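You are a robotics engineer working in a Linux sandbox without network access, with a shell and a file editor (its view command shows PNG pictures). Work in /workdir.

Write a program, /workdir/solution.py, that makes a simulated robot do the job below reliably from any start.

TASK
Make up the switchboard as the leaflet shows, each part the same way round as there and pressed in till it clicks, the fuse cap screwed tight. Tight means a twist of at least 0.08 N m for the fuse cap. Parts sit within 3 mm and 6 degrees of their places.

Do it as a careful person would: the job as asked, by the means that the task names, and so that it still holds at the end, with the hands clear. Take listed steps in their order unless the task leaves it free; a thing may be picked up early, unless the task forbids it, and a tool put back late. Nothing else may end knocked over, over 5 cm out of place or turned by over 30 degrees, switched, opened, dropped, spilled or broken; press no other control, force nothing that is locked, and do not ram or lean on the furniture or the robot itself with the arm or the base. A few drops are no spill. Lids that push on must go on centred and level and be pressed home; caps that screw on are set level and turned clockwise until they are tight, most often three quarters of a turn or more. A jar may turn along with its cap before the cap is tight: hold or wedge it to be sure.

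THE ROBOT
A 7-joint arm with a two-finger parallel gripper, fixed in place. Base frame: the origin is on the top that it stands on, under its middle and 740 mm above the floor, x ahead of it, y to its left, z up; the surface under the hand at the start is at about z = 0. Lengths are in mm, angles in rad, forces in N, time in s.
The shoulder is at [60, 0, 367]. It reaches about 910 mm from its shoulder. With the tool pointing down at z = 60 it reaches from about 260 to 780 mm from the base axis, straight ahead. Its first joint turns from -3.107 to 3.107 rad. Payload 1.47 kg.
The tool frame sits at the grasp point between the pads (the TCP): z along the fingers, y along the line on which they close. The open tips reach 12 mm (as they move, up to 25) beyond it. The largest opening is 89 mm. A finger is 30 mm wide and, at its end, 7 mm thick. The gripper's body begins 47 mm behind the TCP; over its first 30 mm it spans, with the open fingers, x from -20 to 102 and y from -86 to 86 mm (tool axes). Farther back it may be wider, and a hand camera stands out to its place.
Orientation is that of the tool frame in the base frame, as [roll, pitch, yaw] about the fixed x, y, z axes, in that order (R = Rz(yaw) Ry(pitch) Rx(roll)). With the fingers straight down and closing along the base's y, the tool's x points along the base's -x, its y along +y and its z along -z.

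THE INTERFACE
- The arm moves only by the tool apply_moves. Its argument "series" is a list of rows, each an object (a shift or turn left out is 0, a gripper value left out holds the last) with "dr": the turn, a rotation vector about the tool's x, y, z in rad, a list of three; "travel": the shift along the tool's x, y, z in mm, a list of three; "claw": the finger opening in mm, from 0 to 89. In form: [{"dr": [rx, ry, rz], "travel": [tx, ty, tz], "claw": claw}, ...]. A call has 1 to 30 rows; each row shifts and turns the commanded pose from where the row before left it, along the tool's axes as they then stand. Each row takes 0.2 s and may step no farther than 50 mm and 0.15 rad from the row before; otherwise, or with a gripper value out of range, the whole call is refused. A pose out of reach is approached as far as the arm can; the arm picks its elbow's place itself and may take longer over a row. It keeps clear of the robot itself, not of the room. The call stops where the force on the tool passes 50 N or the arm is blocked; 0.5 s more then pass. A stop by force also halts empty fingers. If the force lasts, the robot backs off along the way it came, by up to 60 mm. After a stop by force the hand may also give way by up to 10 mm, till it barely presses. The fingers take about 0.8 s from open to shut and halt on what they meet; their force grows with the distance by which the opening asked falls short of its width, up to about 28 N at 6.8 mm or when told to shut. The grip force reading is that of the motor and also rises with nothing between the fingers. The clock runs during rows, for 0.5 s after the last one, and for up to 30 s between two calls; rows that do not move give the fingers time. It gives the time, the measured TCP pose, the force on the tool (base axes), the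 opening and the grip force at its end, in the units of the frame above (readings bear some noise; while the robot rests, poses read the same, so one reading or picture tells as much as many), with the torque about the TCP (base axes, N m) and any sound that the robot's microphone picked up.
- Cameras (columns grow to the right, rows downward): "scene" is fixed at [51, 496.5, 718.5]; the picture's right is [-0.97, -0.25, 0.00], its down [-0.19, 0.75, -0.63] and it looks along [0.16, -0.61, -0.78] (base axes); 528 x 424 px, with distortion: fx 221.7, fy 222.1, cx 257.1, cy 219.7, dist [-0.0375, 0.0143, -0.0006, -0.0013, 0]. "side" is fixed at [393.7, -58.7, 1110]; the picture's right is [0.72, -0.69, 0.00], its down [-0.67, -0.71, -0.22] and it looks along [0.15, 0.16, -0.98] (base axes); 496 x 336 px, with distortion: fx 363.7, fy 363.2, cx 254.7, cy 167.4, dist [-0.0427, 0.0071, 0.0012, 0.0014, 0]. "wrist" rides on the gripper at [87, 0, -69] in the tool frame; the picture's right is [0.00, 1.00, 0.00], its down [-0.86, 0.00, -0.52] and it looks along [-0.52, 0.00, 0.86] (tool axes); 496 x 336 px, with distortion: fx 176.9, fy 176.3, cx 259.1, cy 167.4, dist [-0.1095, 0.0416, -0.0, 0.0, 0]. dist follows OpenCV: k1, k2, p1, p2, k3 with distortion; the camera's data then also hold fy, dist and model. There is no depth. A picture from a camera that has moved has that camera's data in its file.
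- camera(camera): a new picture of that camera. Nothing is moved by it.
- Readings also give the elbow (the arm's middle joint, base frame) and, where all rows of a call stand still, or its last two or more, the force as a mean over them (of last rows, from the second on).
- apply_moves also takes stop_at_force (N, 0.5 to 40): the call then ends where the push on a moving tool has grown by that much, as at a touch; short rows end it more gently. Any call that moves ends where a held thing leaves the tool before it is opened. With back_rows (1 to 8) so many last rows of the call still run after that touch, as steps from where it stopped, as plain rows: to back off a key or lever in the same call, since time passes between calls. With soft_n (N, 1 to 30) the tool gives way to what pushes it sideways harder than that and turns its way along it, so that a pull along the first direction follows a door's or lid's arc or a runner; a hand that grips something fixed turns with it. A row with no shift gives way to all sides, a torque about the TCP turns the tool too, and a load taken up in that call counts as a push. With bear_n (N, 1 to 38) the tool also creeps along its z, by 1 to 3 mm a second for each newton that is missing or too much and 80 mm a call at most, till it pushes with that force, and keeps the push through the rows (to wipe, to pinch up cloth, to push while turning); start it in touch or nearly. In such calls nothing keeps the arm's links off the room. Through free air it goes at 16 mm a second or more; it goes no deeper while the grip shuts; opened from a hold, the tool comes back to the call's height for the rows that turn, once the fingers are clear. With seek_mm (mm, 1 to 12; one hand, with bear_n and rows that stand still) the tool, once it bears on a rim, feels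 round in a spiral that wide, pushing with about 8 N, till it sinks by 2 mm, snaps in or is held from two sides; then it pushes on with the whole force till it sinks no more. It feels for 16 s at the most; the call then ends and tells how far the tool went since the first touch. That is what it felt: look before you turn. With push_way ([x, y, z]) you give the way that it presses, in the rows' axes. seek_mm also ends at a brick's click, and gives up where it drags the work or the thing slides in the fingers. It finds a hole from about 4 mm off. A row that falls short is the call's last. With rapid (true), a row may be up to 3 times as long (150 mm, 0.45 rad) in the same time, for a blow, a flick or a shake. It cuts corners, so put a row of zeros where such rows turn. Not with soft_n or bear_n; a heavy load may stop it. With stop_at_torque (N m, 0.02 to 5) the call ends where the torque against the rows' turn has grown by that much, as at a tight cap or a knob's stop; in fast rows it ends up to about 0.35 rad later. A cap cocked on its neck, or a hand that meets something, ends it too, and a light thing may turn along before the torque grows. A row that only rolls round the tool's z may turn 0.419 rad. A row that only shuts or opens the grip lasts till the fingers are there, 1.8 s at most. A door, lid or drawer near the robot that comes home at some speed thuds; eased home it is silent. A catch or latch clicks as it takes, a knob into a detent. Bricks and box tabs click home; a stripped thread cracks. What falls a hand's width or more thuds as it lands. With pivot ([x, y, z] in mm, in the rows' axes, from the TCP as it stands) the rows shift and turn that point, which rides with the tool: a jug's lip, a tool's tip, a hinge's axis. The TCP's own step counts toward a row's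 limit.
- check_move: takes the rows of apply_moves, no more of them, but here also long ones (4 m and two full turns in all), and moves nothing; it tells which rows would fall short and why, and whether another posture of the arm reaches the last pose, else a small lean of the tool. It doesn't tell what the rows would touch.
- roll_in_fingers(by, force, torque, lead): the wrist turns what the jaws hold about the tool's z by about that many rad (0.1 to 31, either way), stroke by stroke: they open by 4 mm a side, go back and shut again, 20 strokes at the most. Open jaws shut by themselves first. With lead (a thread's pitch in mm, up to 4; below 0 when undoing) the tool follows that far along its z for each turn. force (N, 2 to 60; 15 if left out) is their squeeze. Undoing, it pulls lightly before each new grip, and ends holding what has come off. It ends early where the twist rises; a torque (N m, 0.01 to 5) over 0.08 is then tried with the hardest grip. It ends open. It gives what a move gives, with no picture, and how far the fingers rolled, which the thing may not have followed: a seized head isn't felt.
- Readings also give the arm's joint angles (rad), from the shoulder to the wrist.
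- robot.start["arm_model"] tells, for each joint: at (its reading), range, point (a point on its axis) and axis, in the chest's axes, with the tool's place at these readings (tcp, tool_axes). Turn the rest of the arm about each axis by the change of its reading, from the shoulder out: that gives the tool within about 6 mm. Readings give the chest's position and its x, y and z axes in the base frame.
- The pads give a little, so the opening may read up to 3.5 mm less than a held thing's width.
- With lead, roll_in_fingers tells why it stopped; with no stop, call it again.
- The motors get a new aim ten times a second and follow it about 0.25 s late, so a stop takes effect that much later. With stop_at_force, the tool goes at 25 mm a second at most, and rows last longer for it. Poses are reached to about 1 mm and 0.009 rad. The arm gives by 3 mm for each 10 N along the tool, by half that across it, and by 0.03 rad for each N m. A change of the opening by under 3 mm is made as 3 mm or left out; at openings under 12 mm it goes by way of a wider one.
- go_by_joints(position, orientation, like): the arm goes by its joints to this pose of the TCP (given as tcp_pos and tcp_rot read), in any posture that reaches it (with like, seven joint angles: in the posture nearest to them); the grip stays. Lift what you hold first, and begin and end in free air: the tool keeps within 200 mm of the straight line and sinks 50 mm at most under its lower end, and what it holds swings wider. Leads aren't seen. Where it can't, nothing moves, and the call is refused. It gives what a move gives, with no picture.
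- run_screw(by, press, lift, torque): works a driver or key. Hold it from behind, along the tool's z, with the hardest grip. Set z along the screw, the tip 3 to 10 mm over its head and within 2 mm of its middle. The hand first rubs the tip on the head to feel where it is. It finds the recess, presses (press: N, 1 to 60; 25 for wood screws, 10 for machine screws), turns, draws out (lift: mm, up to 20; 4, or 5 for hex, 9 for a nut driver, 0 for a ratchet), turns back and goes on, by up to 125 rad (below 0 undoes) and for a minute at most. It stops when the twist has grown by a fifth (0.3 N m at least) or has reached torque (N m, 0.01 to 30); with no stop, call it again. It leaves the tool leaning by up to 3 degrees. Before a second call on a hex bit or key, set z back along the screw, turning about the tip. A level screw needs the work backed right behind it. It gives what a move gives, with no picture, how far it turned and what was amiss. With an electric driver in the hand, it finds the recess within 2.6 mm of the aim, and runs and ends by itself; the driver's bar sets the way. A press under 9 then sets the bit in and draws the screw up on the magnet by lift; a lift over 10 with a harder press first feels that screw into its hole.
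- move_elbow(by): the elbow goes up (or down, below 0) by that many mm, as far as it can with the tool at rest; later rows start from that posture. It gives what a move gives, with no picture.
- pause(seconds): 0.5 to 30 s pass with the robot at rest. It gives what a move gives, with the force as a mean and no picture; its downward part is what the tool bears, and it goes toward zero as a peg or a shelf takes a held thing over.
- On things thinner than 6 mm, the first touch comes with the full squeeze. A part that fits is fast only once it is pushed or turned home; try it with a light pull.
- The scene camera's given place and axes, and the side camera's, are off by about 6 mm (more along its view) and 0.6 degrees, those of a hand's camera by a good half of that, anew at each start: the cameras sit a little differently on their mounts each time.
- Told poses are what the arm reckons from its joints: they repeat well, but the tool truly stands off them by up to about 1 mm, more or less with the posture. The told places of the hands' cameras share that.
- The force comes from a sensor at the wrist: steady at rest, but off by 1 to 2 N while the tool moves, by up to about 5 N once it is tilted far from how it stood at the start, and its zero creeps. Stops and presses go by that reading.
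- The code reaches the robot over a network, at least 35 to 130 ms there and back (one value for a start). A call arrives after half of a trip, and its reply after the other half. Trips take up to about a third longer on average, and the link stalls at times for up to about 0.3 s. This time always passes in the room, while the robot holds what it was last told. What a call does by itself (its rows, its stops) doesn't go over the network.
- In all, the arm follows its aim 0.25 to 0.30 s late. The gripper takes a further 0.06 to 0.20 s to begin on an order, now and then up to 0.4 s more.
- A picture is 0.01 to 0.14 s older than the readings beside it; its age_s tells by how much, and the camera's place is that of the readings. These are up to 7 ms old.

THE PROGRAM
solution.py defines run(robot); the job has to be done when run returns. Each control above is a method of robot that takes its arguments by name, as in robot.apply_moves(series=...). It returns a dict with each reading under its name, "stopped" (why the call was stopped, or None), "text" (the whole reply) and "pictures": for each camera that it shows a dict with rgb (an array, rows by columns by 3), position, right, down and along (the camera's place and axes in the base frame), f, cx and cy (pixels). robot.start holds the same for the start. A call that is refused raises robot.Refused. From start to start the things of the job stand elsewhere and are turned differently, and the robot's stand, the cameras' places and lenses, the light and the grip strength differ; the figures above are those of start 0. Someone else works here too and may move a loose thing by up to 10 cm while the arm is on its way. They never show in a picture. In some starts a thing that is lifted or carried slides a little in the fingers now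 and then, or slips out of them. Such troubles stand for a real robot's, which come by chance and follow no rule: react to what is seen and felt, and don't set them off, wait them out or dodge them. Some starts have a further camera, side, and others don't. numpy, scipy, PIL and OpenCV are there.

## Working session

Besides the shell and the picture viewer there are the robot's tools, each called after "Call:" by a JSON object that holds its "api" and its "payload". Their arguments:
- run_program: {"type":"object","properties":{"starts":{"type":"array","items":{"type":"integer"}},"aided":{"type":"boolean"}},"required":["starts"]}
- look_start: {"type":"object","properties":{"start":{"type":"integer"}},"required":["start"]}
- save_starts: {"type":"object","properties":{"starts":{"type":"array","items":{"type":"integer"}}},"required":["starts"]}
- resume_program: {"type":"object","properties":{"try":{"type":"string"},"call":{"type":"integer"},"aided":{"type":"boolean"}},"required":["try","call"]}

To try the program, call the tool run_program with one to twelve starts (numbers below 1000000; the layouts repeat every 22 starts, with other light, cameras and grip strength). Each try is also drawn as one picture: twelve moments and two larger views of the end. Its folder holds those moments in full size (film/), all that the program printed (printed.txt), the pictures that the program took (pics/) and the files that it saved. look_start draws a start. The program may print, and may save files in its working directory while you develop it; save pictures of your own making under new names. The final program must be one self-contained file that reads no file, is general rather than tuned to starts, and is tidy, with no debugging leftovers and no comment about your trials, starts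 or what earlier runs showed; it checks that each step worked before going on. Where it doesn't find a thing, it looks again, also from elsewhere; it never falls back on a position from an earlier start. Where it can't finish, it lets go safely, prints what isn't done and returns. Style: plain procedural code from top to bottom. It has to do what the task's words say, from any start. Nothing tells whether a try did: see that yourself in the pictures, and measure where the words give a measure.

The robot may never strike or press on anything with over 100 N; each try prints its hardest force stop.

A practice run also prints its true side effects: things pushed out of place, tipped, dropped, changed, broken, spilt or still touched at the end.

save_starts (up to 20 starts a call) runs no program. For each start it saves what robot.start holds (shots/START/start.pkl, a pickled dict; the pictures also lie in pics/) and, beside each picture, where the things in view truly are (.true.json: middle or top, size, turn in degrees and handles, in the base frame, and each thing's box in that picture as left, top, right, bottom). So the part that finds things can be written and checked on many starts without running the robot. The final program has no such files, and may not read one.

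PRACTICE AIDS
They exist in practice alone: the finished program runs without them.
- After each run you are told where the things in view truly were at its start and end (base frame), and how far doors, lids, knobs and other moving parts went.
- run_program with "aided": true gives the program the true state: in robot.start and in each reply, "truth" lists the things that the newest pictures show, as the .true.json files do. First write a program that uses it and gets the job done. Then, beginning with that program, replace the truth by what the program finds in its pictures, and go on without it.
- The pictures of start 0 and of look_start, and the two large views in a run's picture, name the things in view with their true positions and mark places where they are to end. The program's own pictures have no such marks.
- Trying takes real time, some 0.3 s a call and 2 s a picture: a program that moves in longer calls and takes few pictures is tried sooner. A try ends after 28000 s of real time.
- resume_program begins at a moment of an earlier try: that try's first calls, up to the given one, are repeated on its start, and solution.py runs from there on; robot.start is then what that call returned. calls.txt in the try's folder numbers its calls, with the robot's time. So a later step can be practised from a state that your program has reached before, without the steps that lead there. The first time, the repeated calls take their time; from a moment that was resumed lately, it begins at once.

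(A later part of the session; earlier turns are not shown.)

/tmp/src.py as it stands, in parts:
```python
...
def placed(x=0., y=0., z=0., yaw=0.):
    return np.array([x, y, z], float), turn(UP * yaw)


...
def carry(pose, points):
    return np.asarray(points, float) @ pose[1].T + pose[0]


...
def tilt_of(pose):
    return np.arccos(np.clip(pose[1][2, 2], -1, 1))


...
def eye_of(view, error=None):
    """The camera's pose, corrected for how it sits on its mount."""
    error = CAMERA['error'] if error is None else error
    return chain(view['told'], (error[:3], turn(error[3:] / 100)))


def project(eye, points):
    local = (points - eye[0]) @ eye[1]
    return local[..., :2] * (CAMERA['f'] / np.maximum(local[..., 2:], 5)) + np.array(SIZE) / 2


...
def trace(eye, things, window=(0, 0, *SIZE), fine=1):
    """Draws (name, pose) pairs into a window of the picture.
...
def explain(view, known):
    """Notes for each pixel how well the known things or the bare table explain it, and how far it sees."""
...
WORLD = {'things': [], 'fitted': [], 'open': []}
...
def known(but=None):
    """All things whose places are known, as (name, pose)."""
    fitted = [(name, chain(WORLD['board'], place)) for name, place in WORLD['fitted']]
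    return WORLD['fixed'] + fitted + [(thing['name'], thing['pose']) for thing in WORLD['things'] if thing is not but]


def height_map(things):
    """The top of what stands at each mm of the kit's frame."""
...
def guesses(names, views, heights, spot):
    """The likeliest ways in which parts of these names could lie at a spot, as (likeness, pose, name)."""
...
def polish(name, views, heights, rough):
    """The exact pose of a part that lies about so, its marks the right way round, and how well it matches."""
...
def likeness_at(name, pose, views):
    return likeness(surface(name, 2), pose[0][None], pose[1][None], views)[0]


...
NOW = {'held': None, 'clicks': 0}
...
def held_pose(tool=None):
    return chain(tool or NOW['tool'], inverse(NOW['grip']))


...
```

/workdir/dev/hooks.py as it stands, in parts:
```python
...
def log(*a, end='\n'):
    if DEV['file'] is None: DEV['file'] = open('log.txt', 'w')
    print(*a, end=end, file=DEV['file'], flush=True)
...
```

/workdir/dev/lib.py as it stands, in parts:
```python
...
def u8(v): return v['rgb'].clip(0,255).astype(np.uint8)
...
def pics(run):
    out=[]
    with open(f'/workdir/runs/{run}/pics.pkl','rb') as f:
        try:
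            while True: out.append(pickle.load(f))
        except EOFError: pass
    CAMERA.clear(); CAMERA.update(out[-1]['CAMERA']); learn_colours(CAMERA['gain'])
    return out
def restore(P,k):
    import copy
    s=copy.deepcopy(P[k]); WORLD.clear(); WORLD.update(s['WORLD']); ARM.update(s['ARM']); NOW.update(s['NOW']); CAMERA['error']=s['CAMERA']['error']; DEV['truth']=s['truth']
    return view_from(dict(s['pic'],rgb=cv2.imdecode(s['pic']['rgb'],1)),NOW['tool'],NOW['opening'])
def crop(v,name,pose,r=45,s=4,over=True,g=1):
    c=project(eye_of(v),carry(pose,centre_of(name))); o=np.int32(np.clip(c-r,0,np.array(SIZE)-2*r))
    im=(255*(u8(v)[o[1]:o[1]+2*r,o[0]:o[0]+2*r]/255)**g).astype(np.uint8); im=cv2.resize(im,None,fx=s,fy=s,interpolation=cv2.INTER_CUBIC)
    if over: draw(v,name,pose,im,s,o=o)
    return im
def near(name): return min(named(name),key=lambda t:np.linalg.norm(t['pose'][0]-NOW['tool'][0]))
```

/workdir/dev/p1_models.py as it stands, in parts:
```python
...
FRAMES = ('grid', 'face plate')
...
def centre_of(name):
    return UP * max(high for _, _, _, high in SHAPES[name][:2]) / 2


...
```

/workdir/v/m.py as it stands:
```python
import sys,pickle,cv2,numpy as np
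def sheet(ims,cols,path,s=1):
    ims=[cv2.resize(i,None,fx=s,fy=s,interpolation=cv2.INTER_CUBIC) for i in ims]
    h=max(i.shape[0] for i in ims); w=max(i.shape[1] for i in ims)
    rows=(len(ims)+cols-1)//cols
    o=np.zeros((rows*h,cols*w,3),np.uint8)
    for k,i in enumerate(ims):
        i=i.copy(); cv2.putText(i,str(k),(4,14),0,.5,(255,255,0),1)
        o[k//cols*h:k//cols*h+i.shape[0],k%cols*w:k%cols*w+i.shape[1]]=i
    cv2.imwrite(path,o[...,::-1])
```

Call:
{"api": "run_program", "payload": {"starts": [5,11,13,3,9,1], "aided": true}}

```text
start 5: the program ran to its end; ended at 213 s after 147 calls; force stops 0; side effects: none; picture: runs/018_start5/film.png
truly, at the start (base frame, mm): neutral bar middle [689.0, -63.0, 21.0], turned -63.0 degrees; earth bar middle [639.0, -82.0, 21.0], turned -45.0 degrees; grey grid middle [407.0, 146.0, 26.0], turned -45.0 degrees; indicator lamp middle [310.0, 71.0, 29.0], turned -45.0 degrees; fuse holder middle [525.0, 23.0, 30.0], turned 130.0 degrees; light switch middle [385.0, -4.0, 30.0], turned -45.0 degrees; light switch middle [228.0, 184.0, 25.0], turned -138.0 degrees; light switch middle [635.0, -272.0, 30.0], turned -6.0 degrees; bell push middle [693.0, -313.0, 30.0], turned -45.0 degrees; fan regulator middle [363.0, -186.0, 26.0], turned -144.0 degrees; socket module middle [326.0, -56.0, 28.0], turned -45.0 degrees; socket module middle [604.0, -354.0, 28.0], turned -126.0 degrees; charger module middle [441.0, -280.0, 16.0], turned 113.0 degrees; power switch middle [347.0, 33.0, 30.0], turned -45.0 degrees; power switch middle [769.0, -376.0, 30.0], turned -154.0 degrees; gold face plate middle [768.0, -215.0, 28.0], turned -45.0 degrees
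truly, at the end (base frame, mm): neutral bar middle [689.0, -63.0, 21.0], turned -63.0 degrees; earth bar middle [639.0, -82.0, 21.0], turned -45.0 degrees; grey grid middle [407.0, 146.0, 26.0], turned -45.0 degrees; indicator lamp middle [310.0, 71.0, 29.0], turned -45.0 degrees; fuse holder middle [525.0, 23.0, 30.0], turned 130.0 degrees; light switch middle [385.0, -4.0, 30.0], turned -45.0 degrees; light switch middle [372.0, -220.0, 18.0], turned 138.0 degrees; light switch middle [635.0, -272.0, 30.0], turned -6.0 degrees; bell push middle [693.0, -313.0, 30.0], turned -45.0 degrees; fan regulator middle [377.0, -329.0, 20.0], turned -158.0 degrees; socket module middle [326.0, -56.0, 28.0], turned -45.0 degrees; socket module middle [604.0, -354.0, 28.0], turned -126.0 degrees; charger module middle [441.0, -280.0, 16.0], turned 113.0 degrees; power switch middle [347.0, 33.0, 30.0], turned -45.0 degrees; power switch middle [769.0, -376.0, 30.0], turned -154.0 degrees; gold face plate middle [768.0, -215.0, 28.0], turned -45.0 degrees
fitted 0

start 11: the program ran to its end; ended at 158 s after 105 calls; force stops 0; side effects: none; picture: runs/018_start11/film.png
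truly, at the start (base frame, mm): neutral bar middle [387.0, -401.0, 21.0], turned -28.0 degrees; earth bar middle [443.0, -407.0, 21.0], turned 74.0 degrees; grey grid middle [391.0, -85.0, 26.0], turned -90.0 degrees; indicator lamp middle [273.0, 93.0, 22.0], turned 170.0 degrees; fuse holder middle [269.0, -505.0, 30.0], turned -90.0 degrees; light switch middle [269.0, -175.0, 30.0], turned -90.0 degrees; light switch middle [269.0, -16.0, 30.0], turned -90.0 degrees; light switch middle [269.0, -558.0, 30.0], turned -90.0 degrees; bell push middle [272.0, -647.0, 30.0], turned -26.0 degrees; fan regulator middle [199.0, -176.0, 32.0], turned 53.0 degrees; socket module middle [101.0, -390.0, 16.0], turned 134.0 degrees; socket module middle [120.0, -547.0, 16.0], turned 73.0 degrees; charger module middle [116.0, -297.0, 16.0], turned -4.0 degrees; power switch middle [269.0, -122.0, 30.0], turned -90.0 degrees; power switch middle [219.0, -773.0, 11.0], turned 32.0 degrees; gold face plate middle [391.0, -595.0, 28.0], turned -90.0 degrees
truly, at the end (base frame, mm): neutral bar middle [387.0, -401.0, 21.0], turned -28.0 degrees; earth bar middle [443.0, -407.0, 21.0], turned 74.0 degrees; grey grid middle [391.0, -85.0, 26.0], turned -90.0 degrees; indicator lamp middle [35.0, -479.0, 17.0], turned 50.0 degrees; fuse holder middle [269.0, -505.0, 30.0], turned -90.0 degrees; light switch middle [269.0, -175.0, 30.0], turned -90.0 degrees; light switch middle [269.0, -16.0, 30.0], turned -90.0 degrees; light switch middle [269.0, -558.0, 30.0], turned -90.0 degrees; bell push middle [272.0, -647.0, 30.0], turned -26.0 degrees; fan regulator middle [199.0, -176.0, 32.0], turned 53.0 degrees; socket module middle [101.0, -390.0, 16.0], turned 134.0 degrees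; socket module middle [120.0, -547.0, 16.0], turned 73.0 degrees; charger module middle [116.0, -297.0, 16.0], turned -4.0 degrees; power switch middle [269.0, -122.0, 30.0], turned -90.0 degrees; power switch middle [219.0, -773.0, 11.0], turned 32.0 degrees; gold face plate middle [391.0, -595.0, 28.0], turned -90.0 degrees
fitted 0

start 13: the program ran to its end; ended at 90 s after 60 calls; force stops 0; side effects: none; picture: runs/018_start13/film.png
truly, at the start (base frame, mm): neutral bar middle [566.0, 60.0, 21.0], turned -39.0 degrees; earth bar middle [605.0, -56.0, 21.0], turned 138.0 degrees; grey grid middle [407.0, 146.0, 26.0], turned -45.0 degrees; indicator lamp middle [310.0, 71.0, 29.0], turned -45.0 degrees; fuse holder middle [674.0, -57.0, 30.0], turned 130.0 degrees; light switch middle [385.0, -4.0, 30.0], turned -45.0 degrees; light switch middle [211.0, 207.0, 11.0], turned -27.0 degrees; light switch middle [655.0, -275.0, 30.0], turned -45.0 degrees; bell push middle [693.0, -313.0, 30.0], turned -45.0 degrees; fan regulator middle [406.0, -194.0, 32.0], turned -47.0 degrees; socket module middle [326.0, -56.0, 28.0], turned -45.0 degrees; socket module middle [563.0, -348.0, 28.0], turned -138.0 degrees; charger module middle [476.0, -312.0, 16.0], turned -142.0 degrees; power switch middle [347.0, 33.0, 30.0], turned -45.0 degrees; power switch middle [730.0, -350.0, 30.0], turned -45.0 degrees; gold face plate middle [768.0, -215.0, 28.0], turned -45.0 degrees
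truly, at the end (base frame, mm): neutral bar middle [566.0, 60.0, 21.0], turned -39.0 degrees; earth bar middle [605.0, -56.0, 21.0], turned 138.0 degrees; grey grid middle [407.0, 146.0, 26.0], turned -45.0 degrees; indicator lamp middle [310.0, 71.0, 29.0], turned -45.0 degrees; fuse holder middle [674.0, -57.0, 30.0], turned 130.0 degrees; light switch middle [385.0, -4.0, 30.0], turned -45.0 degrees; light switch middle [398.0, -304.0, 18.0], turned -124.0 degrees; light switch middle [655.0, -275.0, 30.0], turned -45.0 degrees; bell push middle [693.0, -313.0, 30.0], turned -45.0 degrees; fan regulator middle [406.0, -194.0, 32.0], turned -47.0 degrees; socket module middle [326.0, -56.0, 28.0], turned -45.0 degrees; socket module middle [563.0, -348.0, 28.0], turned -138.0 degrees; charger module middle [476.0, -312.0, 16.0], turned -142.0 degrees; power switch middle [347.0, 33.0, 30.0], turned -45.0 degrees; power switch middle [730.0, -350.0, 30.0], turned -45.0 degrees; gold face plate middle [768.0, -215.0, 28.0], turned -45.0 degrees
fitted 0

start 3: the program ran to its end; ended at 116 s after 69 calls; force stops 0; side effects: none; picture: runs/018_start3/film.png
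truly, at the start (base frame, mm): neutral bar middle [393.0, -289.0, 21.0], turned 83.0 degrees; earth bar middle [412.0, -431.0, 21.0], turned -91.0 degrees; grey grid middle [391.0, -85.0, 26.0], turned -90.0 degrees; indicator lamp middle [282.0, -51.0, 29.0], turned 28.0 degrees; fuse holder middle [269.0, -505.0, 30.0], turned -90.0 degrees; light switch middle [269.0, -175.0, 30.0], turned -90.0 degrees; light switch middle [278.0, 12.0, 30.0], turned 26.0 degrees; light switch middle [269.0, -558.0, 30.0], turned -90.0 degrees; bell push middle [261.0, -648.0, 30.0], turned -31.0 degrees; fan regulator middle [191.0, -93.0, 32.0], turned -90.0 degrees; socket module middle [191.0, -170.0, 28.0], turned -90.0 degrees; socket module middle [101.0, -626.0, 16.0], turned -143.0 degrees; charger module middle [150.0, -386.0, 28.0], turned -99.0 degrees; power switch middle [269.0, -122.0, 30.0], turned -90.0 degrees; power switch middle [257.0, -738.0, 18.0], turned 90.0 degrees; gold face plate middle [391.0, -595.0, 28.0], turned -90.0 degrees
truly, at the end (base frame, mm): cartridge fuse middle [414.0, -340.0, 28.0], turned -90.0 degrees; neutral bar middle [393.0, -289.0, 21.0], turned 83.0 degrees; earth bar middle [412.0, -431.0, 21.0], turned -91.0 degrees; grey grid middle [391.0, -85.0, 26.0], turned -90.0 degrees; indicator lamp middle [282.0, -51.0, 29.0], turned 28.0 degrees; fuse holder middle [269.0, -505.0, 30.0], turned -90.0 degrees; light switch middle [269.0, -175.0, 30.0], turned -90.0 degrees; light switch middle [278.0, 12.0, 30.0], turned 26.0 degrees; light switch middle [269.0, -558.0, 30.0], turned -90.0 degrees; bell push middle [261.0, -648.0, 30.0], turned -31.0 degrees; fan regulator middle [191.0, -93.0, 32.0], turned -90.0 degrees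; socket module middle [191.0, -170.0, 28.0], turned -90.0 degrees; socket module middle [101.0, -626.0, 16.0], turned -143.0 degrees; charger module middle [150.0, -386.0, 28.0], turned -99.0 degrees; power switch middle [269.0, -122.0, 30.0], turned -90.0 degrees; power switch middle [257.0, -738.0, 18.0], turned 90.0 degrees
fitted 0

start 9: the program ran to its end; ended at 100 s after 72 calls; force stops 0; side effects: none; picture: runs/018_start9/film.png
truly, at the start (base frame, mm): neutral bar middle [448.0, 90.0, 21.0], turned -22.0 degrees; earth bar middle [614.0, -22.0, 21.0], turned -130.0 degrees; grey grid middle [337.0, 216.0, 26.0], turned -45.0 degrees; indicator lamp middle [239.0, 141.0, 29.0], turned -45.0 degrees; fuse holder middle [547.0, -167.0, 30.0], turned -45.0 degrees; light switch middle [305.0, 56.0, 30.0], turned 170.0 degrees; light switch middle [202.0, 179.0, 30.0], turned -45.0 degrees; light switch middle [585.0, -204.0, 30.0], turned -45.0 degrees; bell push middle [622.0, -242.0, 30.0], turned -45.0 degrees; fan regulator middle [201.0, 69.0, 32.0], turned -45.0 degrees; socket module middle [255.0, 15.0, 28.0], turned -45.0 degrees; socket module middle [552.0, -370.0, 22.0], turned 56.0 degrees; charger module middle [361.0, -231.0, 16.0], turned -177.0 degrees; power switch middle [276.0, 104.0, 30.0], turned -45.0 degrees; power switch middle [714.0, -343.0, 24.0], turned -102.0 degrees; gold face plate middle [697.0, -144.0, 28.0], turned -45.0 degrees
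truly, at the end (base frame, mm): cartridge fuse middle [533.0, 52.0, 28.0], turned -45.0 degrees; neutral bar middle [448.0, 90.0, 21.0], turned -22.0 degrees; earth bar middle [614.0, -22.0, 21.0], turned -130.0 degrees; grey grid middle [337.0, 216.0, 26.0], turned -45.0 degrees; indicator lamp middle [239.0, 141.0, 29.0], turned -45.0 degrees; fuse holder middle [547.0, -167.0, 30.0], turned -45.0 degrees; light switch middle [305.0, 56.0, 30.0], turned 170.0 degrees; light switch middle [202.0, 179.0, 30.0], turned -45.0 degrees; light switch middle [585.0, -204.0, 30.0], turned -45.0 degrees; bell push middle [622.0, -242.0, 30.0], turned -45.0 degrees; fan regulator middle [201.0, 69.0, 32.0], turned -45.0 degrees; socket module middle [255.0, 15.0, 28.0], turned -45.0 degrees; socket module middle [424.0, -284.0, 16.0], turned 55.0 degrees; charger module middle [361.0, -231.0, 16.0], turned -177.0 degrees; power switch middle [276.0, 104.0, 30.0], turned -45.0 degrees; power switch middle [529.0, -254.0, 30.0], turned -108.0 degrees
fitted 0

start 1: the program ran to its end; ended at 81 s after 54 calls; force stops 0; side effects: none; picture: runs/018_start1/film.png
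truly, at the start (base frame, mm): neutral bar middle [561.0, 60.0, 21.0], turned 94.0 degrees; earth bar middle [665.0, -70.0, 21.0], turned -78.0 degrees; grey grid middle [407.0, 146.0, 26.0], turned -45.0 degrees; indicator lamp middle [310.0, 71.0, 29.0], turned -45.0 degrees; fuse holder middle [618.0, -238.0, 30.0], turned -45.0 degrees; light switch middle [385.0, -4.0, 30.0], turned -45.0 degrees; light switch middle [256.0, 213.0, 18.0], turned -53.0 degrees; light switch middle [655.0, -275.0, 30.0], turned -45.0 degrees; bell push middle [693.0, -313.0, 30.0], turned -45.0 degrees; fan regulator middle [272.0, -1.0, 32.0], turned -45.0 degrees; socket module middle [326.0, -56.0, 28.0], turned -45.0 degrees; socket module middle [640.0, -402.0, 28.0], turned 141.0 degrees; charger module middle [517.0, -329.0, 24.0], turned -83.0 degrees; power switch middle [347.0, 33.0, 30.0], turned -45.0 degrees; power switch middle [749.0, -383.0, 30.0], turned 177.0 degrees; gold face plate middle [768.0, -215.0, 28.0], turned -45.0 degrees
truly, at the end (base frame, mm): cartridge fuse middle [604.0, -18.0, 28.0], turned -45.0 degrees; neutral bar middle [561.0, 60.0, 21.0], turned 94.0 degrees; earth bar middle [665.0, -70.0, 21.0], turned -78.0 degrees; grey grid middle [407.0, 146.0, 26.0], turned -45.0 degrees; indicator lamp middle [310.0, 71.0, 29.0], turned -45.0 degrees; fuse holder middle [618.0, -238.0, 30.0], turned -45.0 degrees; light switch middle [385.0, -4.0, 30.0], turned -45.0 degrees; light switch middle [256.0, 213.0, 18.0], turned -53.0 degrees; light switch middle [655.0, -275.0, 30.0], turned -45.0 degrees; bell push middle [693.0, -313.0, 30.0], turned -45.0 degrees; fan regulator middle [272.0, -1.0, 32.0], turned -45.0 degrees; socket module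 middle [326.0, -56.0, 28.0], turned -45.0 degrees; socket module middle [640.0, -402.0, 28.0], turned 141.0 degrees; charger module middle [423.0, -284.0, 16.0], turned -85.0 degrees; power switch middle [347.0, 33.0, 30.0], turned -45.0 degrees; power switch middle [749.0, -383.0, 30.0], turned 177.0 degrees
fitted 0
```

```bash
cd /workdir; stat -c '%y %n' runs/018*/step0.pkl runs/018*/log.txt | cut -c12-19,36-; cat > /tmp/lg.sh <<'E'
for d in "$@"; do echo "#### $d"; sed -E 's/(~[-0-9.]+\/[-0-9,]+ ){2,}((~[-0-9.]+\/[-0-9,]+ ){2})/… \2/; s/stopped in row [0-9]+: the force on the tool changed.*got/touch/; s/fly [0-9] [0-3] //g' $d/log.txt | grep -v '^$' | cut -c1-${W:-330}; done
E
W=600 bash /tmp/lg.sh runs/018* | grep -v -e '^#[0-9]* kit' -e 'box share' -e 'play 0 share' 
```

```text
13:52:42 runs/018_start1/step0.pkl
13:54:58 runs/018_start11/step0.pkl
13:52:43 runs/018_start13/step0.pkl
13:53:53 runs/018_start3/step0.pkl
13:54:20 runs/018_start5/step0.pkl
13:53:14 runs/018_start9/step0.pkl
13:53:30 runs/018_start1/log.txt
13:55:05 runs/018_start11/log.txt
13:53:39 runs/018_start13/log.txt
13:54:19 runs/018_start3/log.txt
13:56:05 runs/018_start5/log.txt
13:53:48 runs/018_start9/log.txt
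#### runs/018_start1
camera [-0.27  2.85 -3.35  0.6  -0.05 -0.04] [1.01 1.01 1.01] 19
grid -254,127 t0 | face plate 255,127 t0 | fuse 0,149 t0 | charger 158,-130 t18 | socket -169,-72 t0 | fan regulator -246,-72 t0 | socket 297,-95 t0 | power switch -217,5 t0 | light switch -409,68 t0 | fuse holder 165,5 t0 | light switch 217,5 t0 | light switch -164,5 t0 | bell push 271,5 t0 | lamp -270,5 t0 | power switch 360,-4 t0 | knob -319,-72 t0 | fuse cap 267,-163 t0 | neutral bar -85,175 t0 | earth bar 80,157 t0
== 0 charger t=40.8 real 76
stage cost 0.3 lean 10 open 63 rest tilt 0
#12 inspect charger {'charger': 1.41}
    moved 1.4 2.4° t15 true charger module e[-0.  -0.4] yaw 179 tilt 18 foot -2
grasp True [-0.1  0.1 -0. ] 46.4 of 46.5
#13 grip 0.45 0.50  [-2.6  0.3  2.2] [-1.  1.  0.] set down [-0.   0.2  1.8] touch
#14 inspect charger {'charger': 1.5}
    moved 0.7 0.3° t0 true charger module e[0.3 0.8] yaw 180 tilt 0 foot 0
END t=81 real 123
#### runs/018_start11
camera [-0.65 -1.61 -0.04  0.08  0.24  0.03] [1.01 0.99 0.96] 19
grid -255,127 t0 | face plate 255,127 t0 | charger -42,-148 t0 | socket 50,-163 t0 | socket 207,-143 t0 | fan regulator -164,-65 t0 | power switch -218,4 t0 | fuse holder 165,5 t0 | power switch 432,-43 t78 | light switch -165,4 t0 | lamp -432,8 t81 | light switch 218,5 t0 | light switch -324,4 t0 | bell push 306,8 t0 | knob -320,-72 t0 | fuse cap 315,-126 t88 | earth bar 67,179 t0 | neutral bar 61,123 t0 | fuse -104,-53 t88
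== 0 power switch t=38.9 real 86
stage cost 6.1 lean 45 open 73 rest tilt 90
#12 inspect power switch {'power switch': 1.64, 'bell push': 1.58, 'fuse holder': 1.59, 'lamp': 1.6, 'light switch': 1.59}
    moved 4.0 173.8° t82 true power switch e[-1.5  2.5] yaw -138 tilt 85 foot -2
stage cost 5.7 lean 37 open 73 rest tilt 90
#13 inspect power switch {'power switch': 1.56, 'lamp': 1.68, 'bell push': 1.56, 'fuse holder': 1.56, 'light switch': 1.56}
stage cost 6.1 lean 45 open 73 rest tilt 90
#14 inspect lamp {'lamp': 1.62, 'bell push': 1.57, 'fuse holder': 1.58, 'light switch': 1.58, 'power switch': 1.57}
    moved 2.9 9.8° t86 true power switch e[-1.9  3.3] yaw 69 tilt 85 foot -2
== 0 power switch t=73.5 real 120
stage cost 0.6 lean 18 open 40 rest tilt 0
#15 inspect power switch {'lamp': 1.68}
stage cost 0.6 lean 18 open 40 rest tilt 0
#16 inspect lamp {'lamp': 1.65}
    moved 0.6 1.1° t81 true indicator lamp e[ 1.1 -0.8] yaw -1 tilt 83 foot -3
grasp True [0.2 0.6 0.5] 22.9 of 23.0
refused [ 0.53 -0.35  0.05  2.84 -0.44  0.51 -0.38] [-2.11  0.25  0.    2.28  1.63  1.09 -2.9 ] it found no way there; nothing moved
#17 grip 0.40 0.44  [-3.2  0.3  0.7] [ 0. -2.  1.] set down [0.1 0.6 1.6] touch
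#18 inspect lamp {'lamp': 1.73}
    moved 0.6 0.3° t0 true indicator lamp e[-0.1 -1.4] yaw 0 tilt 0 foot 0
== 0 fuse cap t=110.8 real 166
#19 end 1 0.3
#20 end -1 0.3
stage cost 4.9 lean 1 open 46 rest tilt 90
#21 inspect fuse cap {'fuse cap': 1.21}
    moved 0.7 2.5° t89
grasp True [ 0.6 -0.1 -0. ] 18.0 of 18.0
#22 grip 0.70 0.71  [ 0.3 -0.1 -0.3] [ 0.  0. -0.] set down [0.5 0.1 0.2] touch
#23 inspect fuse cap {'fuse cap': 1.22}
    moved 18.5 179.5° t89
stage cost 2.5 lean 0 open 46 rest tilt 28
#24 inspect fuse cap {}
not known
== 0 fuse t=152.2 real 211
no plan
END t=158 real 218
#### runs/018_start13
camera [-0.98  1.16  4.82  0.64  0.75 -0.07] [1.2  1.19 1.21] 19
grid -255,126 t0 | face plate 255,126 t0 | fuse 0,149 t0 | charger 117,-147 t0 | fan regulator -15,-113 t0 | socket -170,-73 t0 | light switch -438,30 t79 | light switch -165,5 t0 | power switch -219,5 t0 | socket 204,-111 t0 | fuse holder 77,172 t0 | bell push 271,5 t0 | power switch 324,5 t0 | light switch 218,5 t0 | lamp -272,4 t0 | knob -229,-71 t0 | fuse cap 332,-104 t0 | neutral bar -81,178 t0 | earth bar 27,124 t0
== 0 light switch t=38.1 real 76
stage cost 1.5 lean 18 open 62 rest tilt 0
#12 inspect light switch {'light switch': 1.47}
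    moved 10.2 13.2° t92 true light switch e[ 4.6 -0. ] yaw 162 tilt 85 foot -2
stage cost 1.8 lean 18 open 62 rest tilt 11
#13 inspect light switch {'light switch': 1.45}
    moved 0.6 1.2° t93 true light switch e[4.7 0.2] yaw 175 tilt 85 foot -2
grasp True [-0.1  0.1  0.6] 44.9 of 45.0
#14 grip 0.51 0.79 SLID [ 1.4 -0.7  5.6] [-0. 10.  0.] set down [0.  0.6 0.7] touch
#15 inspect light switch {'light switch': 1.74, 'bell push': 1.68, 'lamp': 1.53, 'power switch': 1.66}
    moved 1.1 0.2° t0 true light switch e[ 0.8 -0.8] yaw -0 tilt 0 foot 0
END t=90 real 132
#### runs/018_start3
closer [400.  -7.   8.]
#12 #13 closer [-456. -151.    7.]
closer [-35.   0.  22.]
#14 #15 closer [-65.   1.  22.]
#16 #17 closer [-484. -156.    7.]
#18 camera [ 2.24  0.42 -0.48  0.13  0.01  0.68] [0.94 0.9  0.86] 19
grid -254,127 t0 | face plate 255,127 t0 | charger 46,-114 t0 | socket -170,-73 t0 | fan regulator -247,-73 t0 | socket 286,-162 t0 | fuse holder 165,5 t0 | light switch -165,5 t0 | light switch 218,5 t0 | power switch -217,5 t0 | bell push 308,-2 t0 | light switch -352,14 t0 | knob -319,-72 t0 | lamp -288,18 t0 | fuse cap 349,-127 t0 | earth bar 91,148 t0 | neutral bar -50,129 t0 | fuse -97,-14 t89 | power switch -486,-155 t0
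== 0 fuse t=90.6 real 126
stage cost 6.5 lean 0 open 41 rest tilt 90
#19 inspect fuse {'fuse': 1.65}
    moved 25.0 178.1° t89
stage cost 6.3 lean 0 open 48 rest tilt 90
#20 inspect fuse {}
not known
END t=116 real 153
#### runs/018_start5
camera [-1.16  0.72 -5.31  0.42 -0.78 -0.5 ] [1.06 1.04 1.02] 19
grid -254,126 t0 | face plate 255,126 t0 | fuse 0,150 t0 | charger 70,-149 t0 | fan regulator -50,-136 t19 | socket -169,-72 t0 | socket 237,-86 t0 | light switch -164,4 t0 | power switch -217,5 t0 | light switch -407,27 t26 | fuse holder -84,123 t0 | bell push 271,5 t0 | light switch 201,-6 t0 | lamp -270,4 t0 | knob -318,-72 t0 | power switch 370,13 t0 | fuse cap 409,-124 t86 | earth bar 70,129 t0 | neutral bar 92,178 t0
== 0 fan regulator t=38.3 real 71
stage cost 0.3 lean 0 open 62 rest tilt 0
#12 inspect fan regulator {'fan regulator': 1.66, 'socket': 1.53, 'charger': 1.35, 'light switch': 1.42}
    moved 0.5 0.1° t20 true fan regulator e[0.2 0.8] yaw 0 tilt 20 foot -1
grasp True [0.4 0.5 0.1] 45.1 of 45.0
#13 grip 0.52 0.54  [-1.3 -0.1  0.8] [ 0. -1.  0.] set down [ 0.2 -0.2  0.8] touch
#14 inspect fan regulator {'fan regulator': 1.63, 'socket': 1.39, 'charger': 1.2}
    moved 0.9 0.2° t0 true fan regulator e[-0.4 -1.8] yaw -1 tilt 0 foot 0
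== 0 light switch t=77.6 real 117
stage cost 0.3 lean 12 open 40 rest tilt 0
#15 inspect light switch {'light switch': 1.68, 'bell push': 1.51, 'lamp': 1.17, 'power switch': 1.5}
    moved 3.5 4.5° t29 true light switch e[ 2.1 -0.4] yaw -0 tilt 30 foot -3
grasp True [-0.3  0.2  1. ] 22.7 of 23.0
#16 grip 0.26 0.50 SLID [7.5 0.5 3.2] [ 1. 14.  0.] set down [-0.7 -0.   7.2] None
#17 inspect light switch {}
not known
== 0 fuse cap t=106.1 real 151
stage cost 6.3 lean 45 open 46 rest tilt 90
#18 inspect fuse cap {'fuse cap': 1.44}
    moved 0.8 3.1° t87
grasp True [-0.1  0.5 -0.8] 18.8 of 18.8
#19 grip 0.68 0.72  [-2.   0.   2.1] [ 0.  1. -0.] set down [ 0.9 -0.   0.6] touch
#20 inspect fuse cap {'fuse cap': 1.61}
    moved 0.6 2.3° t90
stage cost 2.5 lean 0 open 46 rest tilt 28
#21 inspect fuse cap {'fuse cap': 1.69}
    moved 18.7 179.3° t88
grasp True [-0.2  0.4  0.2] 18.8 of 18.8
#22 grip 0.65 0.79  [-3.6  0.8  3.3] [0. 4. 0.] set down [ 0.8  0.3 -1.6] touch
#23 inspect fuse cap {'fuse cap': 1.48}
    moved 3.4 5.1° t0
stage cost 7.5 lean 27 open 46 rest tilt 90
#24 inspect fuse cap {'fuse cap': 1.69}
    moved 18.1 180.0° t0
grasp True [ 0.1 -0.6 -0.5] 18.8 of 18.8
#25 grip 0.63 0.72  [-3.9 -0.1  4.1] [ 0. -2. -0.] set down [0.1 0.1 0.2] touch
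#26 inspect fuse cap {'fuse cap': 1.48}
    moved 1.9 2.5° t89
stage cost 2.6 lean 0 open 46 rest tilt 28
#27 inspect fuse cap {'fuse cap': 1.54}
    moved 0.9 2.8° t90
grasp True [-0.3  0.4  0.2] 18.8 of 18.8
#28 grip 0.57 0.61  [-1.2  0.5  1.5] [0. 5. 0.] set down [ 0.6 -0.2 -2.2] None
#29 inspect fuse cap {}
END t=213 real 256
#### runs/018_start9
camera [ 0.39  2.79 -0.81  0.05  0.04 -0.72] [1.02 0.99 0.98] 19
grid -254,127 t0 | face plate 255,127 t0 | fuse 0,150 t0 | socket 312,-135 t21 | charger 79,-171 t0 | socket -170,-73 t0 | fan regulator -247,-73 t0 | power switch -218,5 t0 | light switch 217,5 t0 | fuse holder 165,5 t0 | power switch 406,0 t24 | light switch -163,-9 t0 | light switch -323,4 t0 | lamp -271,5 t0 | bell push 271,5 t0 | knob -320,-73 t0 | earth bar 110,155 t0 | neutral bar -86,116 t0 | fuse cap 366,-113 t0
== 0 socket t=38.4 real 68
stage cost 0.3 lean 0 open 62 rest tilt 0
#12 inspect socket {'socket': 1.83, 'charger': 1.44, 'fan regulator': 1.46}
    moved 1.4 2.0° t22 true socket module e[0.1 0.2] yaw -0 tilt 22 foot -1
grasp True [0.2 0.1 0.1] 45.2 of 45.0
#13 grip 0.54 0.54  [-0.6  0.9  0.1] [-2. -0. -1.] set down [ 0.  -0.3  1.5] touch
#14 inspect socket {'socket': 1.85, 'charger': 1.49, 'fan regulator': 1.46}
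    moved 0.6 0.5° t0 true socket module e[-0.9  0.1] yaw 0 tilt 0 foot 0
== 0 power switch t=72.5 real 109
stage cost 0.5 lean 23 open 40 rest tilt 0
#15 inspect power switch {'power switch': 1.52}
    moved 6.1 9.7° t14 true power switch e[ 2.5 -0.1] yaw -0 tilt 23 foot -2
grasp True [-0.  -0.6  0.6] 23.2 of 23.0
#16 grip 0.28 0.32  [-4.8  1.4 -2. ] [ 0. -8. -0.] set down [-0.5  0.3  5.4] touch
#17 inspect power switch {'power switch': 1.5}
    moved 6.0 1.1° t0 true power switch e[-0.2 -0.4] yaw -0 tilt 0 foot 12
END t=100 real 143
```

```bash
cd /workdir; cat > dev/v3.py <<'E'
exec(open('/workdir/dev/lib.py').read())
ims=[]
for run,ks in (('018_start11',(19,20,21,22,23,24)),('018_start5',(18,20,21,22,23,24,25,26,28,29,16,17))):
  P=pics(run)
  for k in ks:
    v=restore(P,k); h=NOW['held']; n='fuse cap' if k>17 else 'light switch'
    ims.append(crop(v,n,held_pose() if h else near(n)['pose'],32 if k>17 else 64,4 if k>17 else 2,k<18,.5))
sheet(ims,6,'v/b.png')
ims=[]
P=pics('018_start3')
for k in (10,12,13,14,18):
    v=restore(P,k); im=(255*(u8(v)/255)**.7).astype(np.uint8)
    for p in ((398,-7,18),(-486,-155,15),(-97,-14,18),(-35,0,22)): cv2.circle(im,tuple(np.int32(project(eye_of(v),carry(WORLD['kit'],p)))),22,(0,255,255))
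    ims.append(im)
sheet(ims,3,'v/a.png')
E
python3 dev/v3.py
```

```text
(no output)
```

View /workdir/v/b.png

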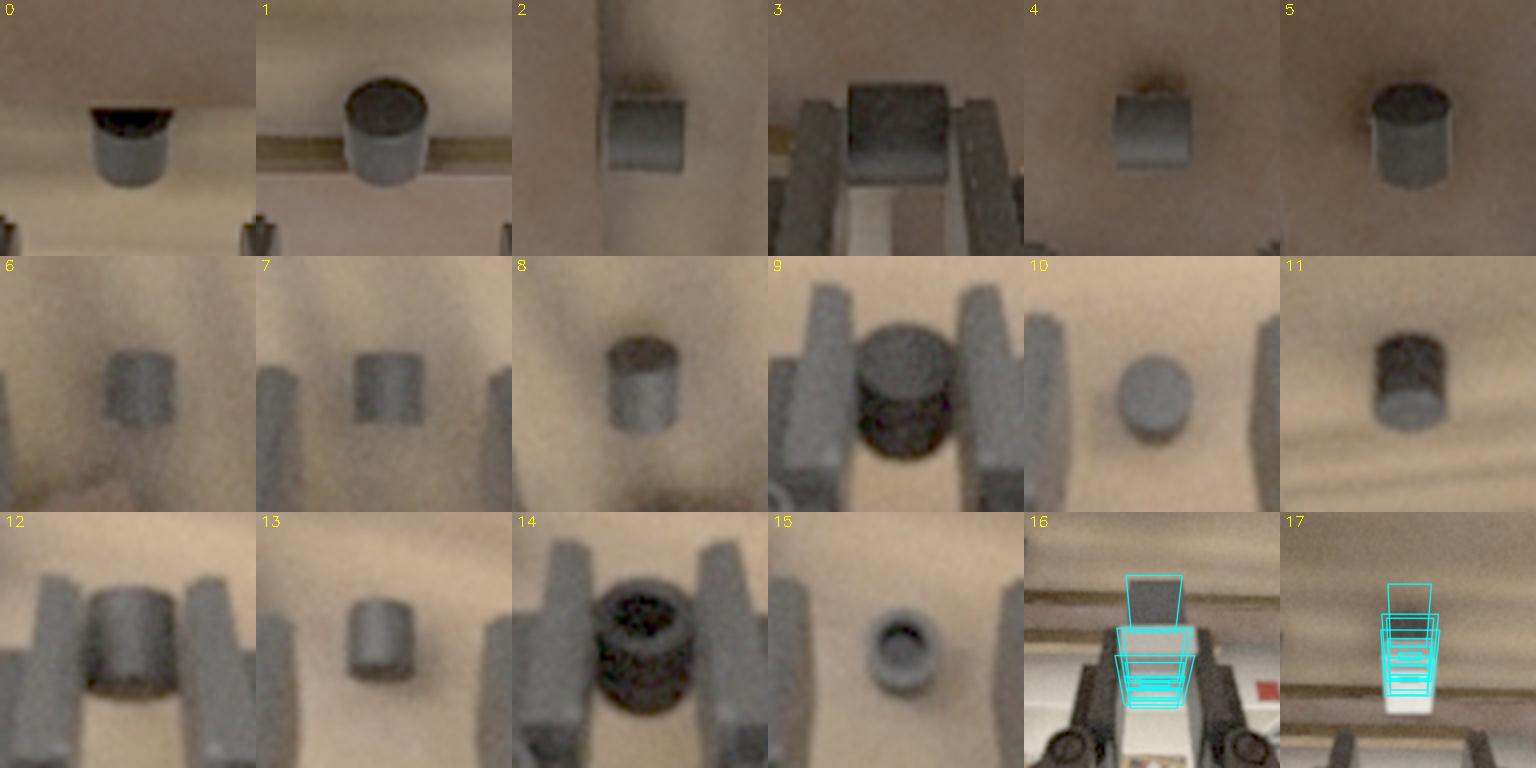

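View /workdir/v/a.png

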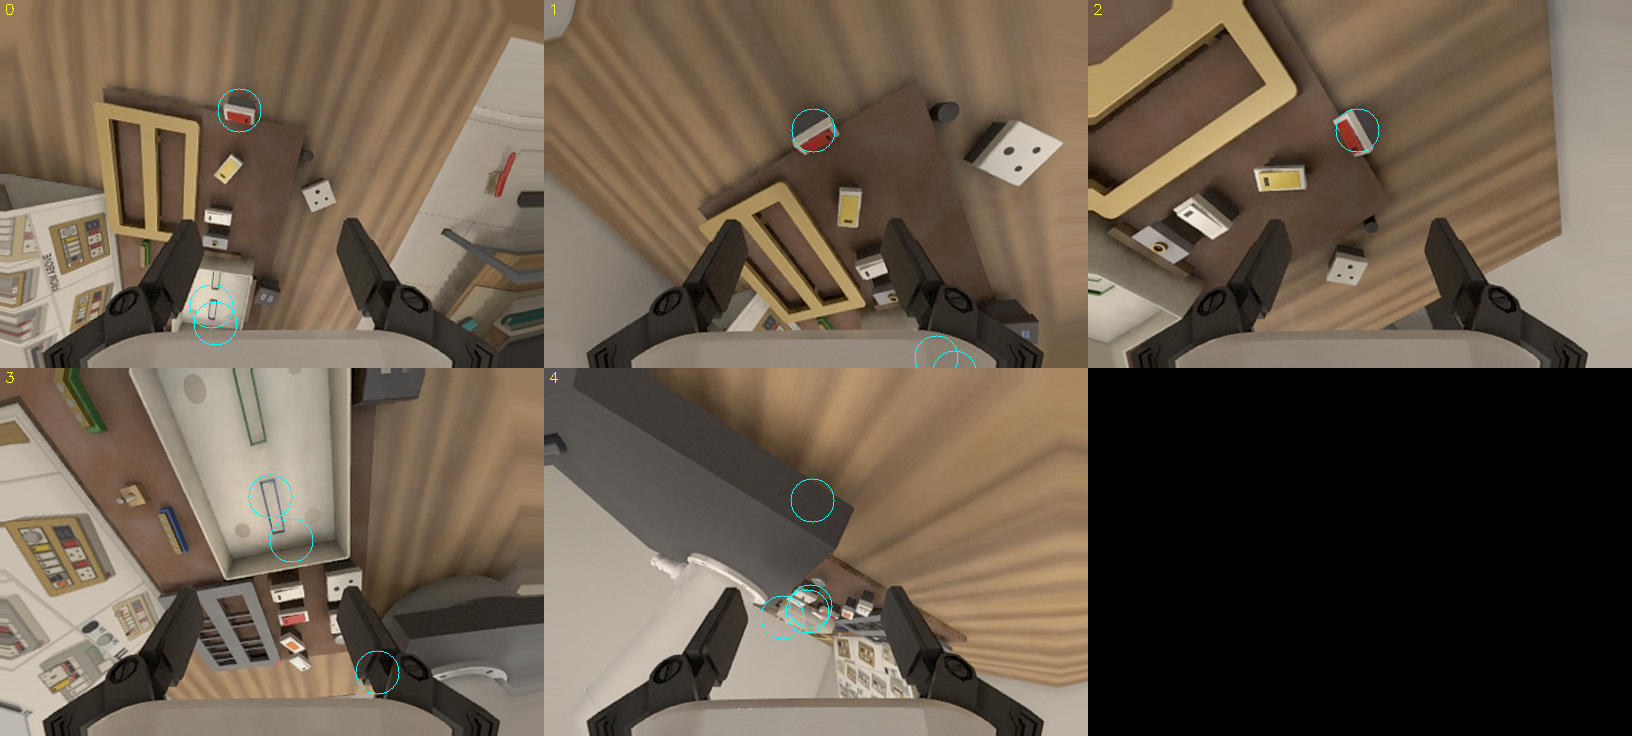

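```bash
cd /workdir; cat > dev/v3.py <<'E'
exec(open('/workdir/dev/lib.py').read())
ims=[]
def over(v,im,things):
    f=trace(eye_of(v),things)[1]; e=(f!=np.roll(f,1,0))|(f!=np.roll(f,1,1)); im[e]=(0,255,255)
for run,ks in (('018_start3',(18,6,7)),('018_start11',(6,)),('018_start5',(6,)),('018_start9',(6,)),('018_start1',(7,)),('018_start13',(6,)),('017_start0',(6,))):
  P=pics(run)
  for k in ks:
    v=restore(P,k); im=(255*(u8(v)/255)**.7).astype(np.uint8); over(v,im,[('stand',placed())]); ims.append(im)
sheet(ims,3,'v/a.png')
E
python3 dev/v3.py
```

```text
(no output)
```

View /workdir/v/a.png

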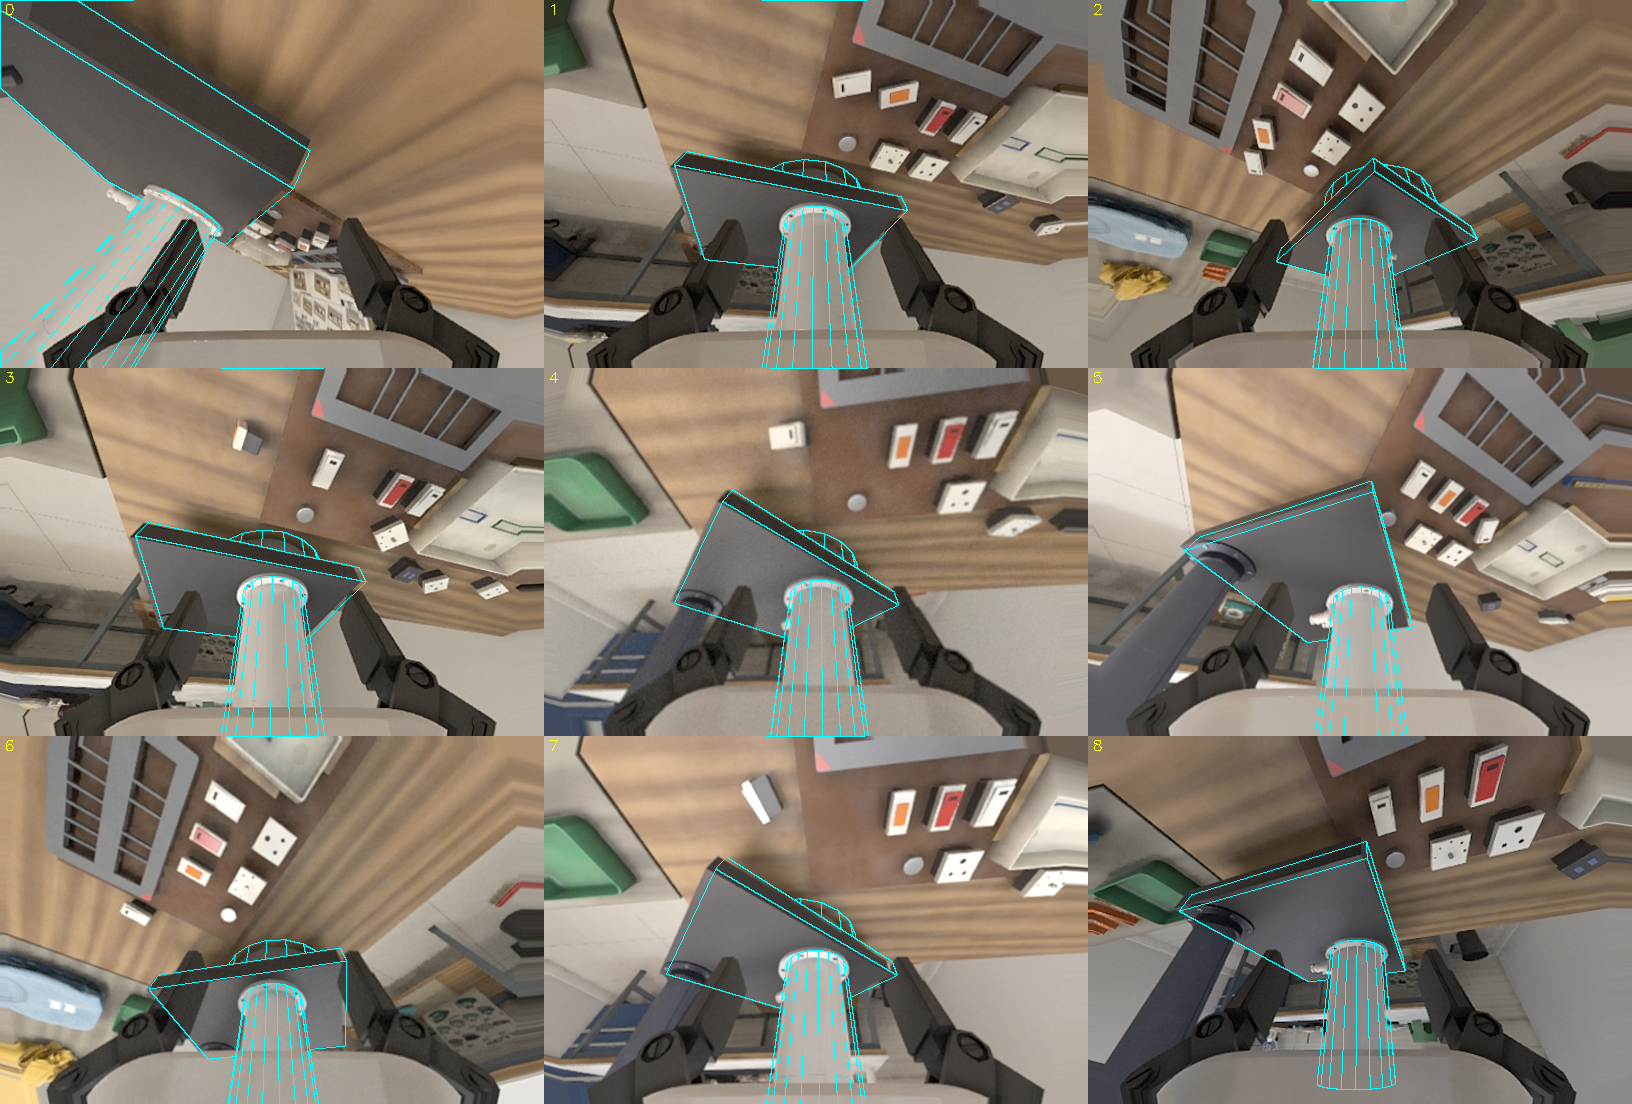

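```bash
cd /workdir; export OMP_NUM_THREADS=1 OPENBLAS_NUM_THREADS=1; cat > dev/v3.py <<'E'
exec(open('/workdir/dev/lib.py').read())
P=pics('018_start3'); ims=[]
for ks in ((10,11),(12,13)):
    vs=[restore(P,k) for k in ks]; restore(P,12)
    for v in vs: explain(v,known())
    H=height_map(known()); spot=carry(WORLD['kit'],(400,-7,8))
    found=guesses(sorted(set(WORLD['open'])-set(FRAMES)),vs,H,spot)
    for m,pose,n in found[:4]:
        p,s=polish(n,vs,H,pose); print(n,'%.0f'%m,'tilt %.0f -> %.0f share %.2f like %.0f'%(np.degrees(tilt_of(pose)),np.degrees(tilt_of(p)),s,likeness_at(n,p,vs)),carry(p,centre_of(n)).round(1))
        if len(ims)%6<6 and m>=found[1][0]: ims+=[crop(vs[0],n,pose,26,5,True,.7),crop(vs[0],n,p,26,5,True,.7),crop(vs[1],n,p,26,5,True,.7)]
sheet(ims,6,'v/b.png')
E
python3 dev/v3.py
```

```text
power switch 1889 tilt 63 -> 51 share 0.79 like 2263 [ 257.2 -741.3   17.1]
knob 868 tilt 62 -> 65 share 0.34 like 437 [ 260.1 -741.2   16. ]
fuse 279 tilt 88 -> 87 share 0.84 like 273 [ 252.7 -743.4    4.3]
fuse 213 tilt 36 -> 45 share 0.60 like 235 [ 256.6 -744.4   15.1]
knob 1066 tilt 61 -> 49 share 0.20 like -438 [ 263.1 -747.5   15.6]
power switch 742 tilt 91 -> 90 share 0.62 like 743 [ 254.  -749.4   21.3]
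fuse 482 tilt 90 -> 89 share 0.49 like 468 [ 252.8 -739.8    3.4]
fuse cap 442 tilt 9 -> 16 share 0.59 like 380 [ 259.1 -752.8   11.1]
```

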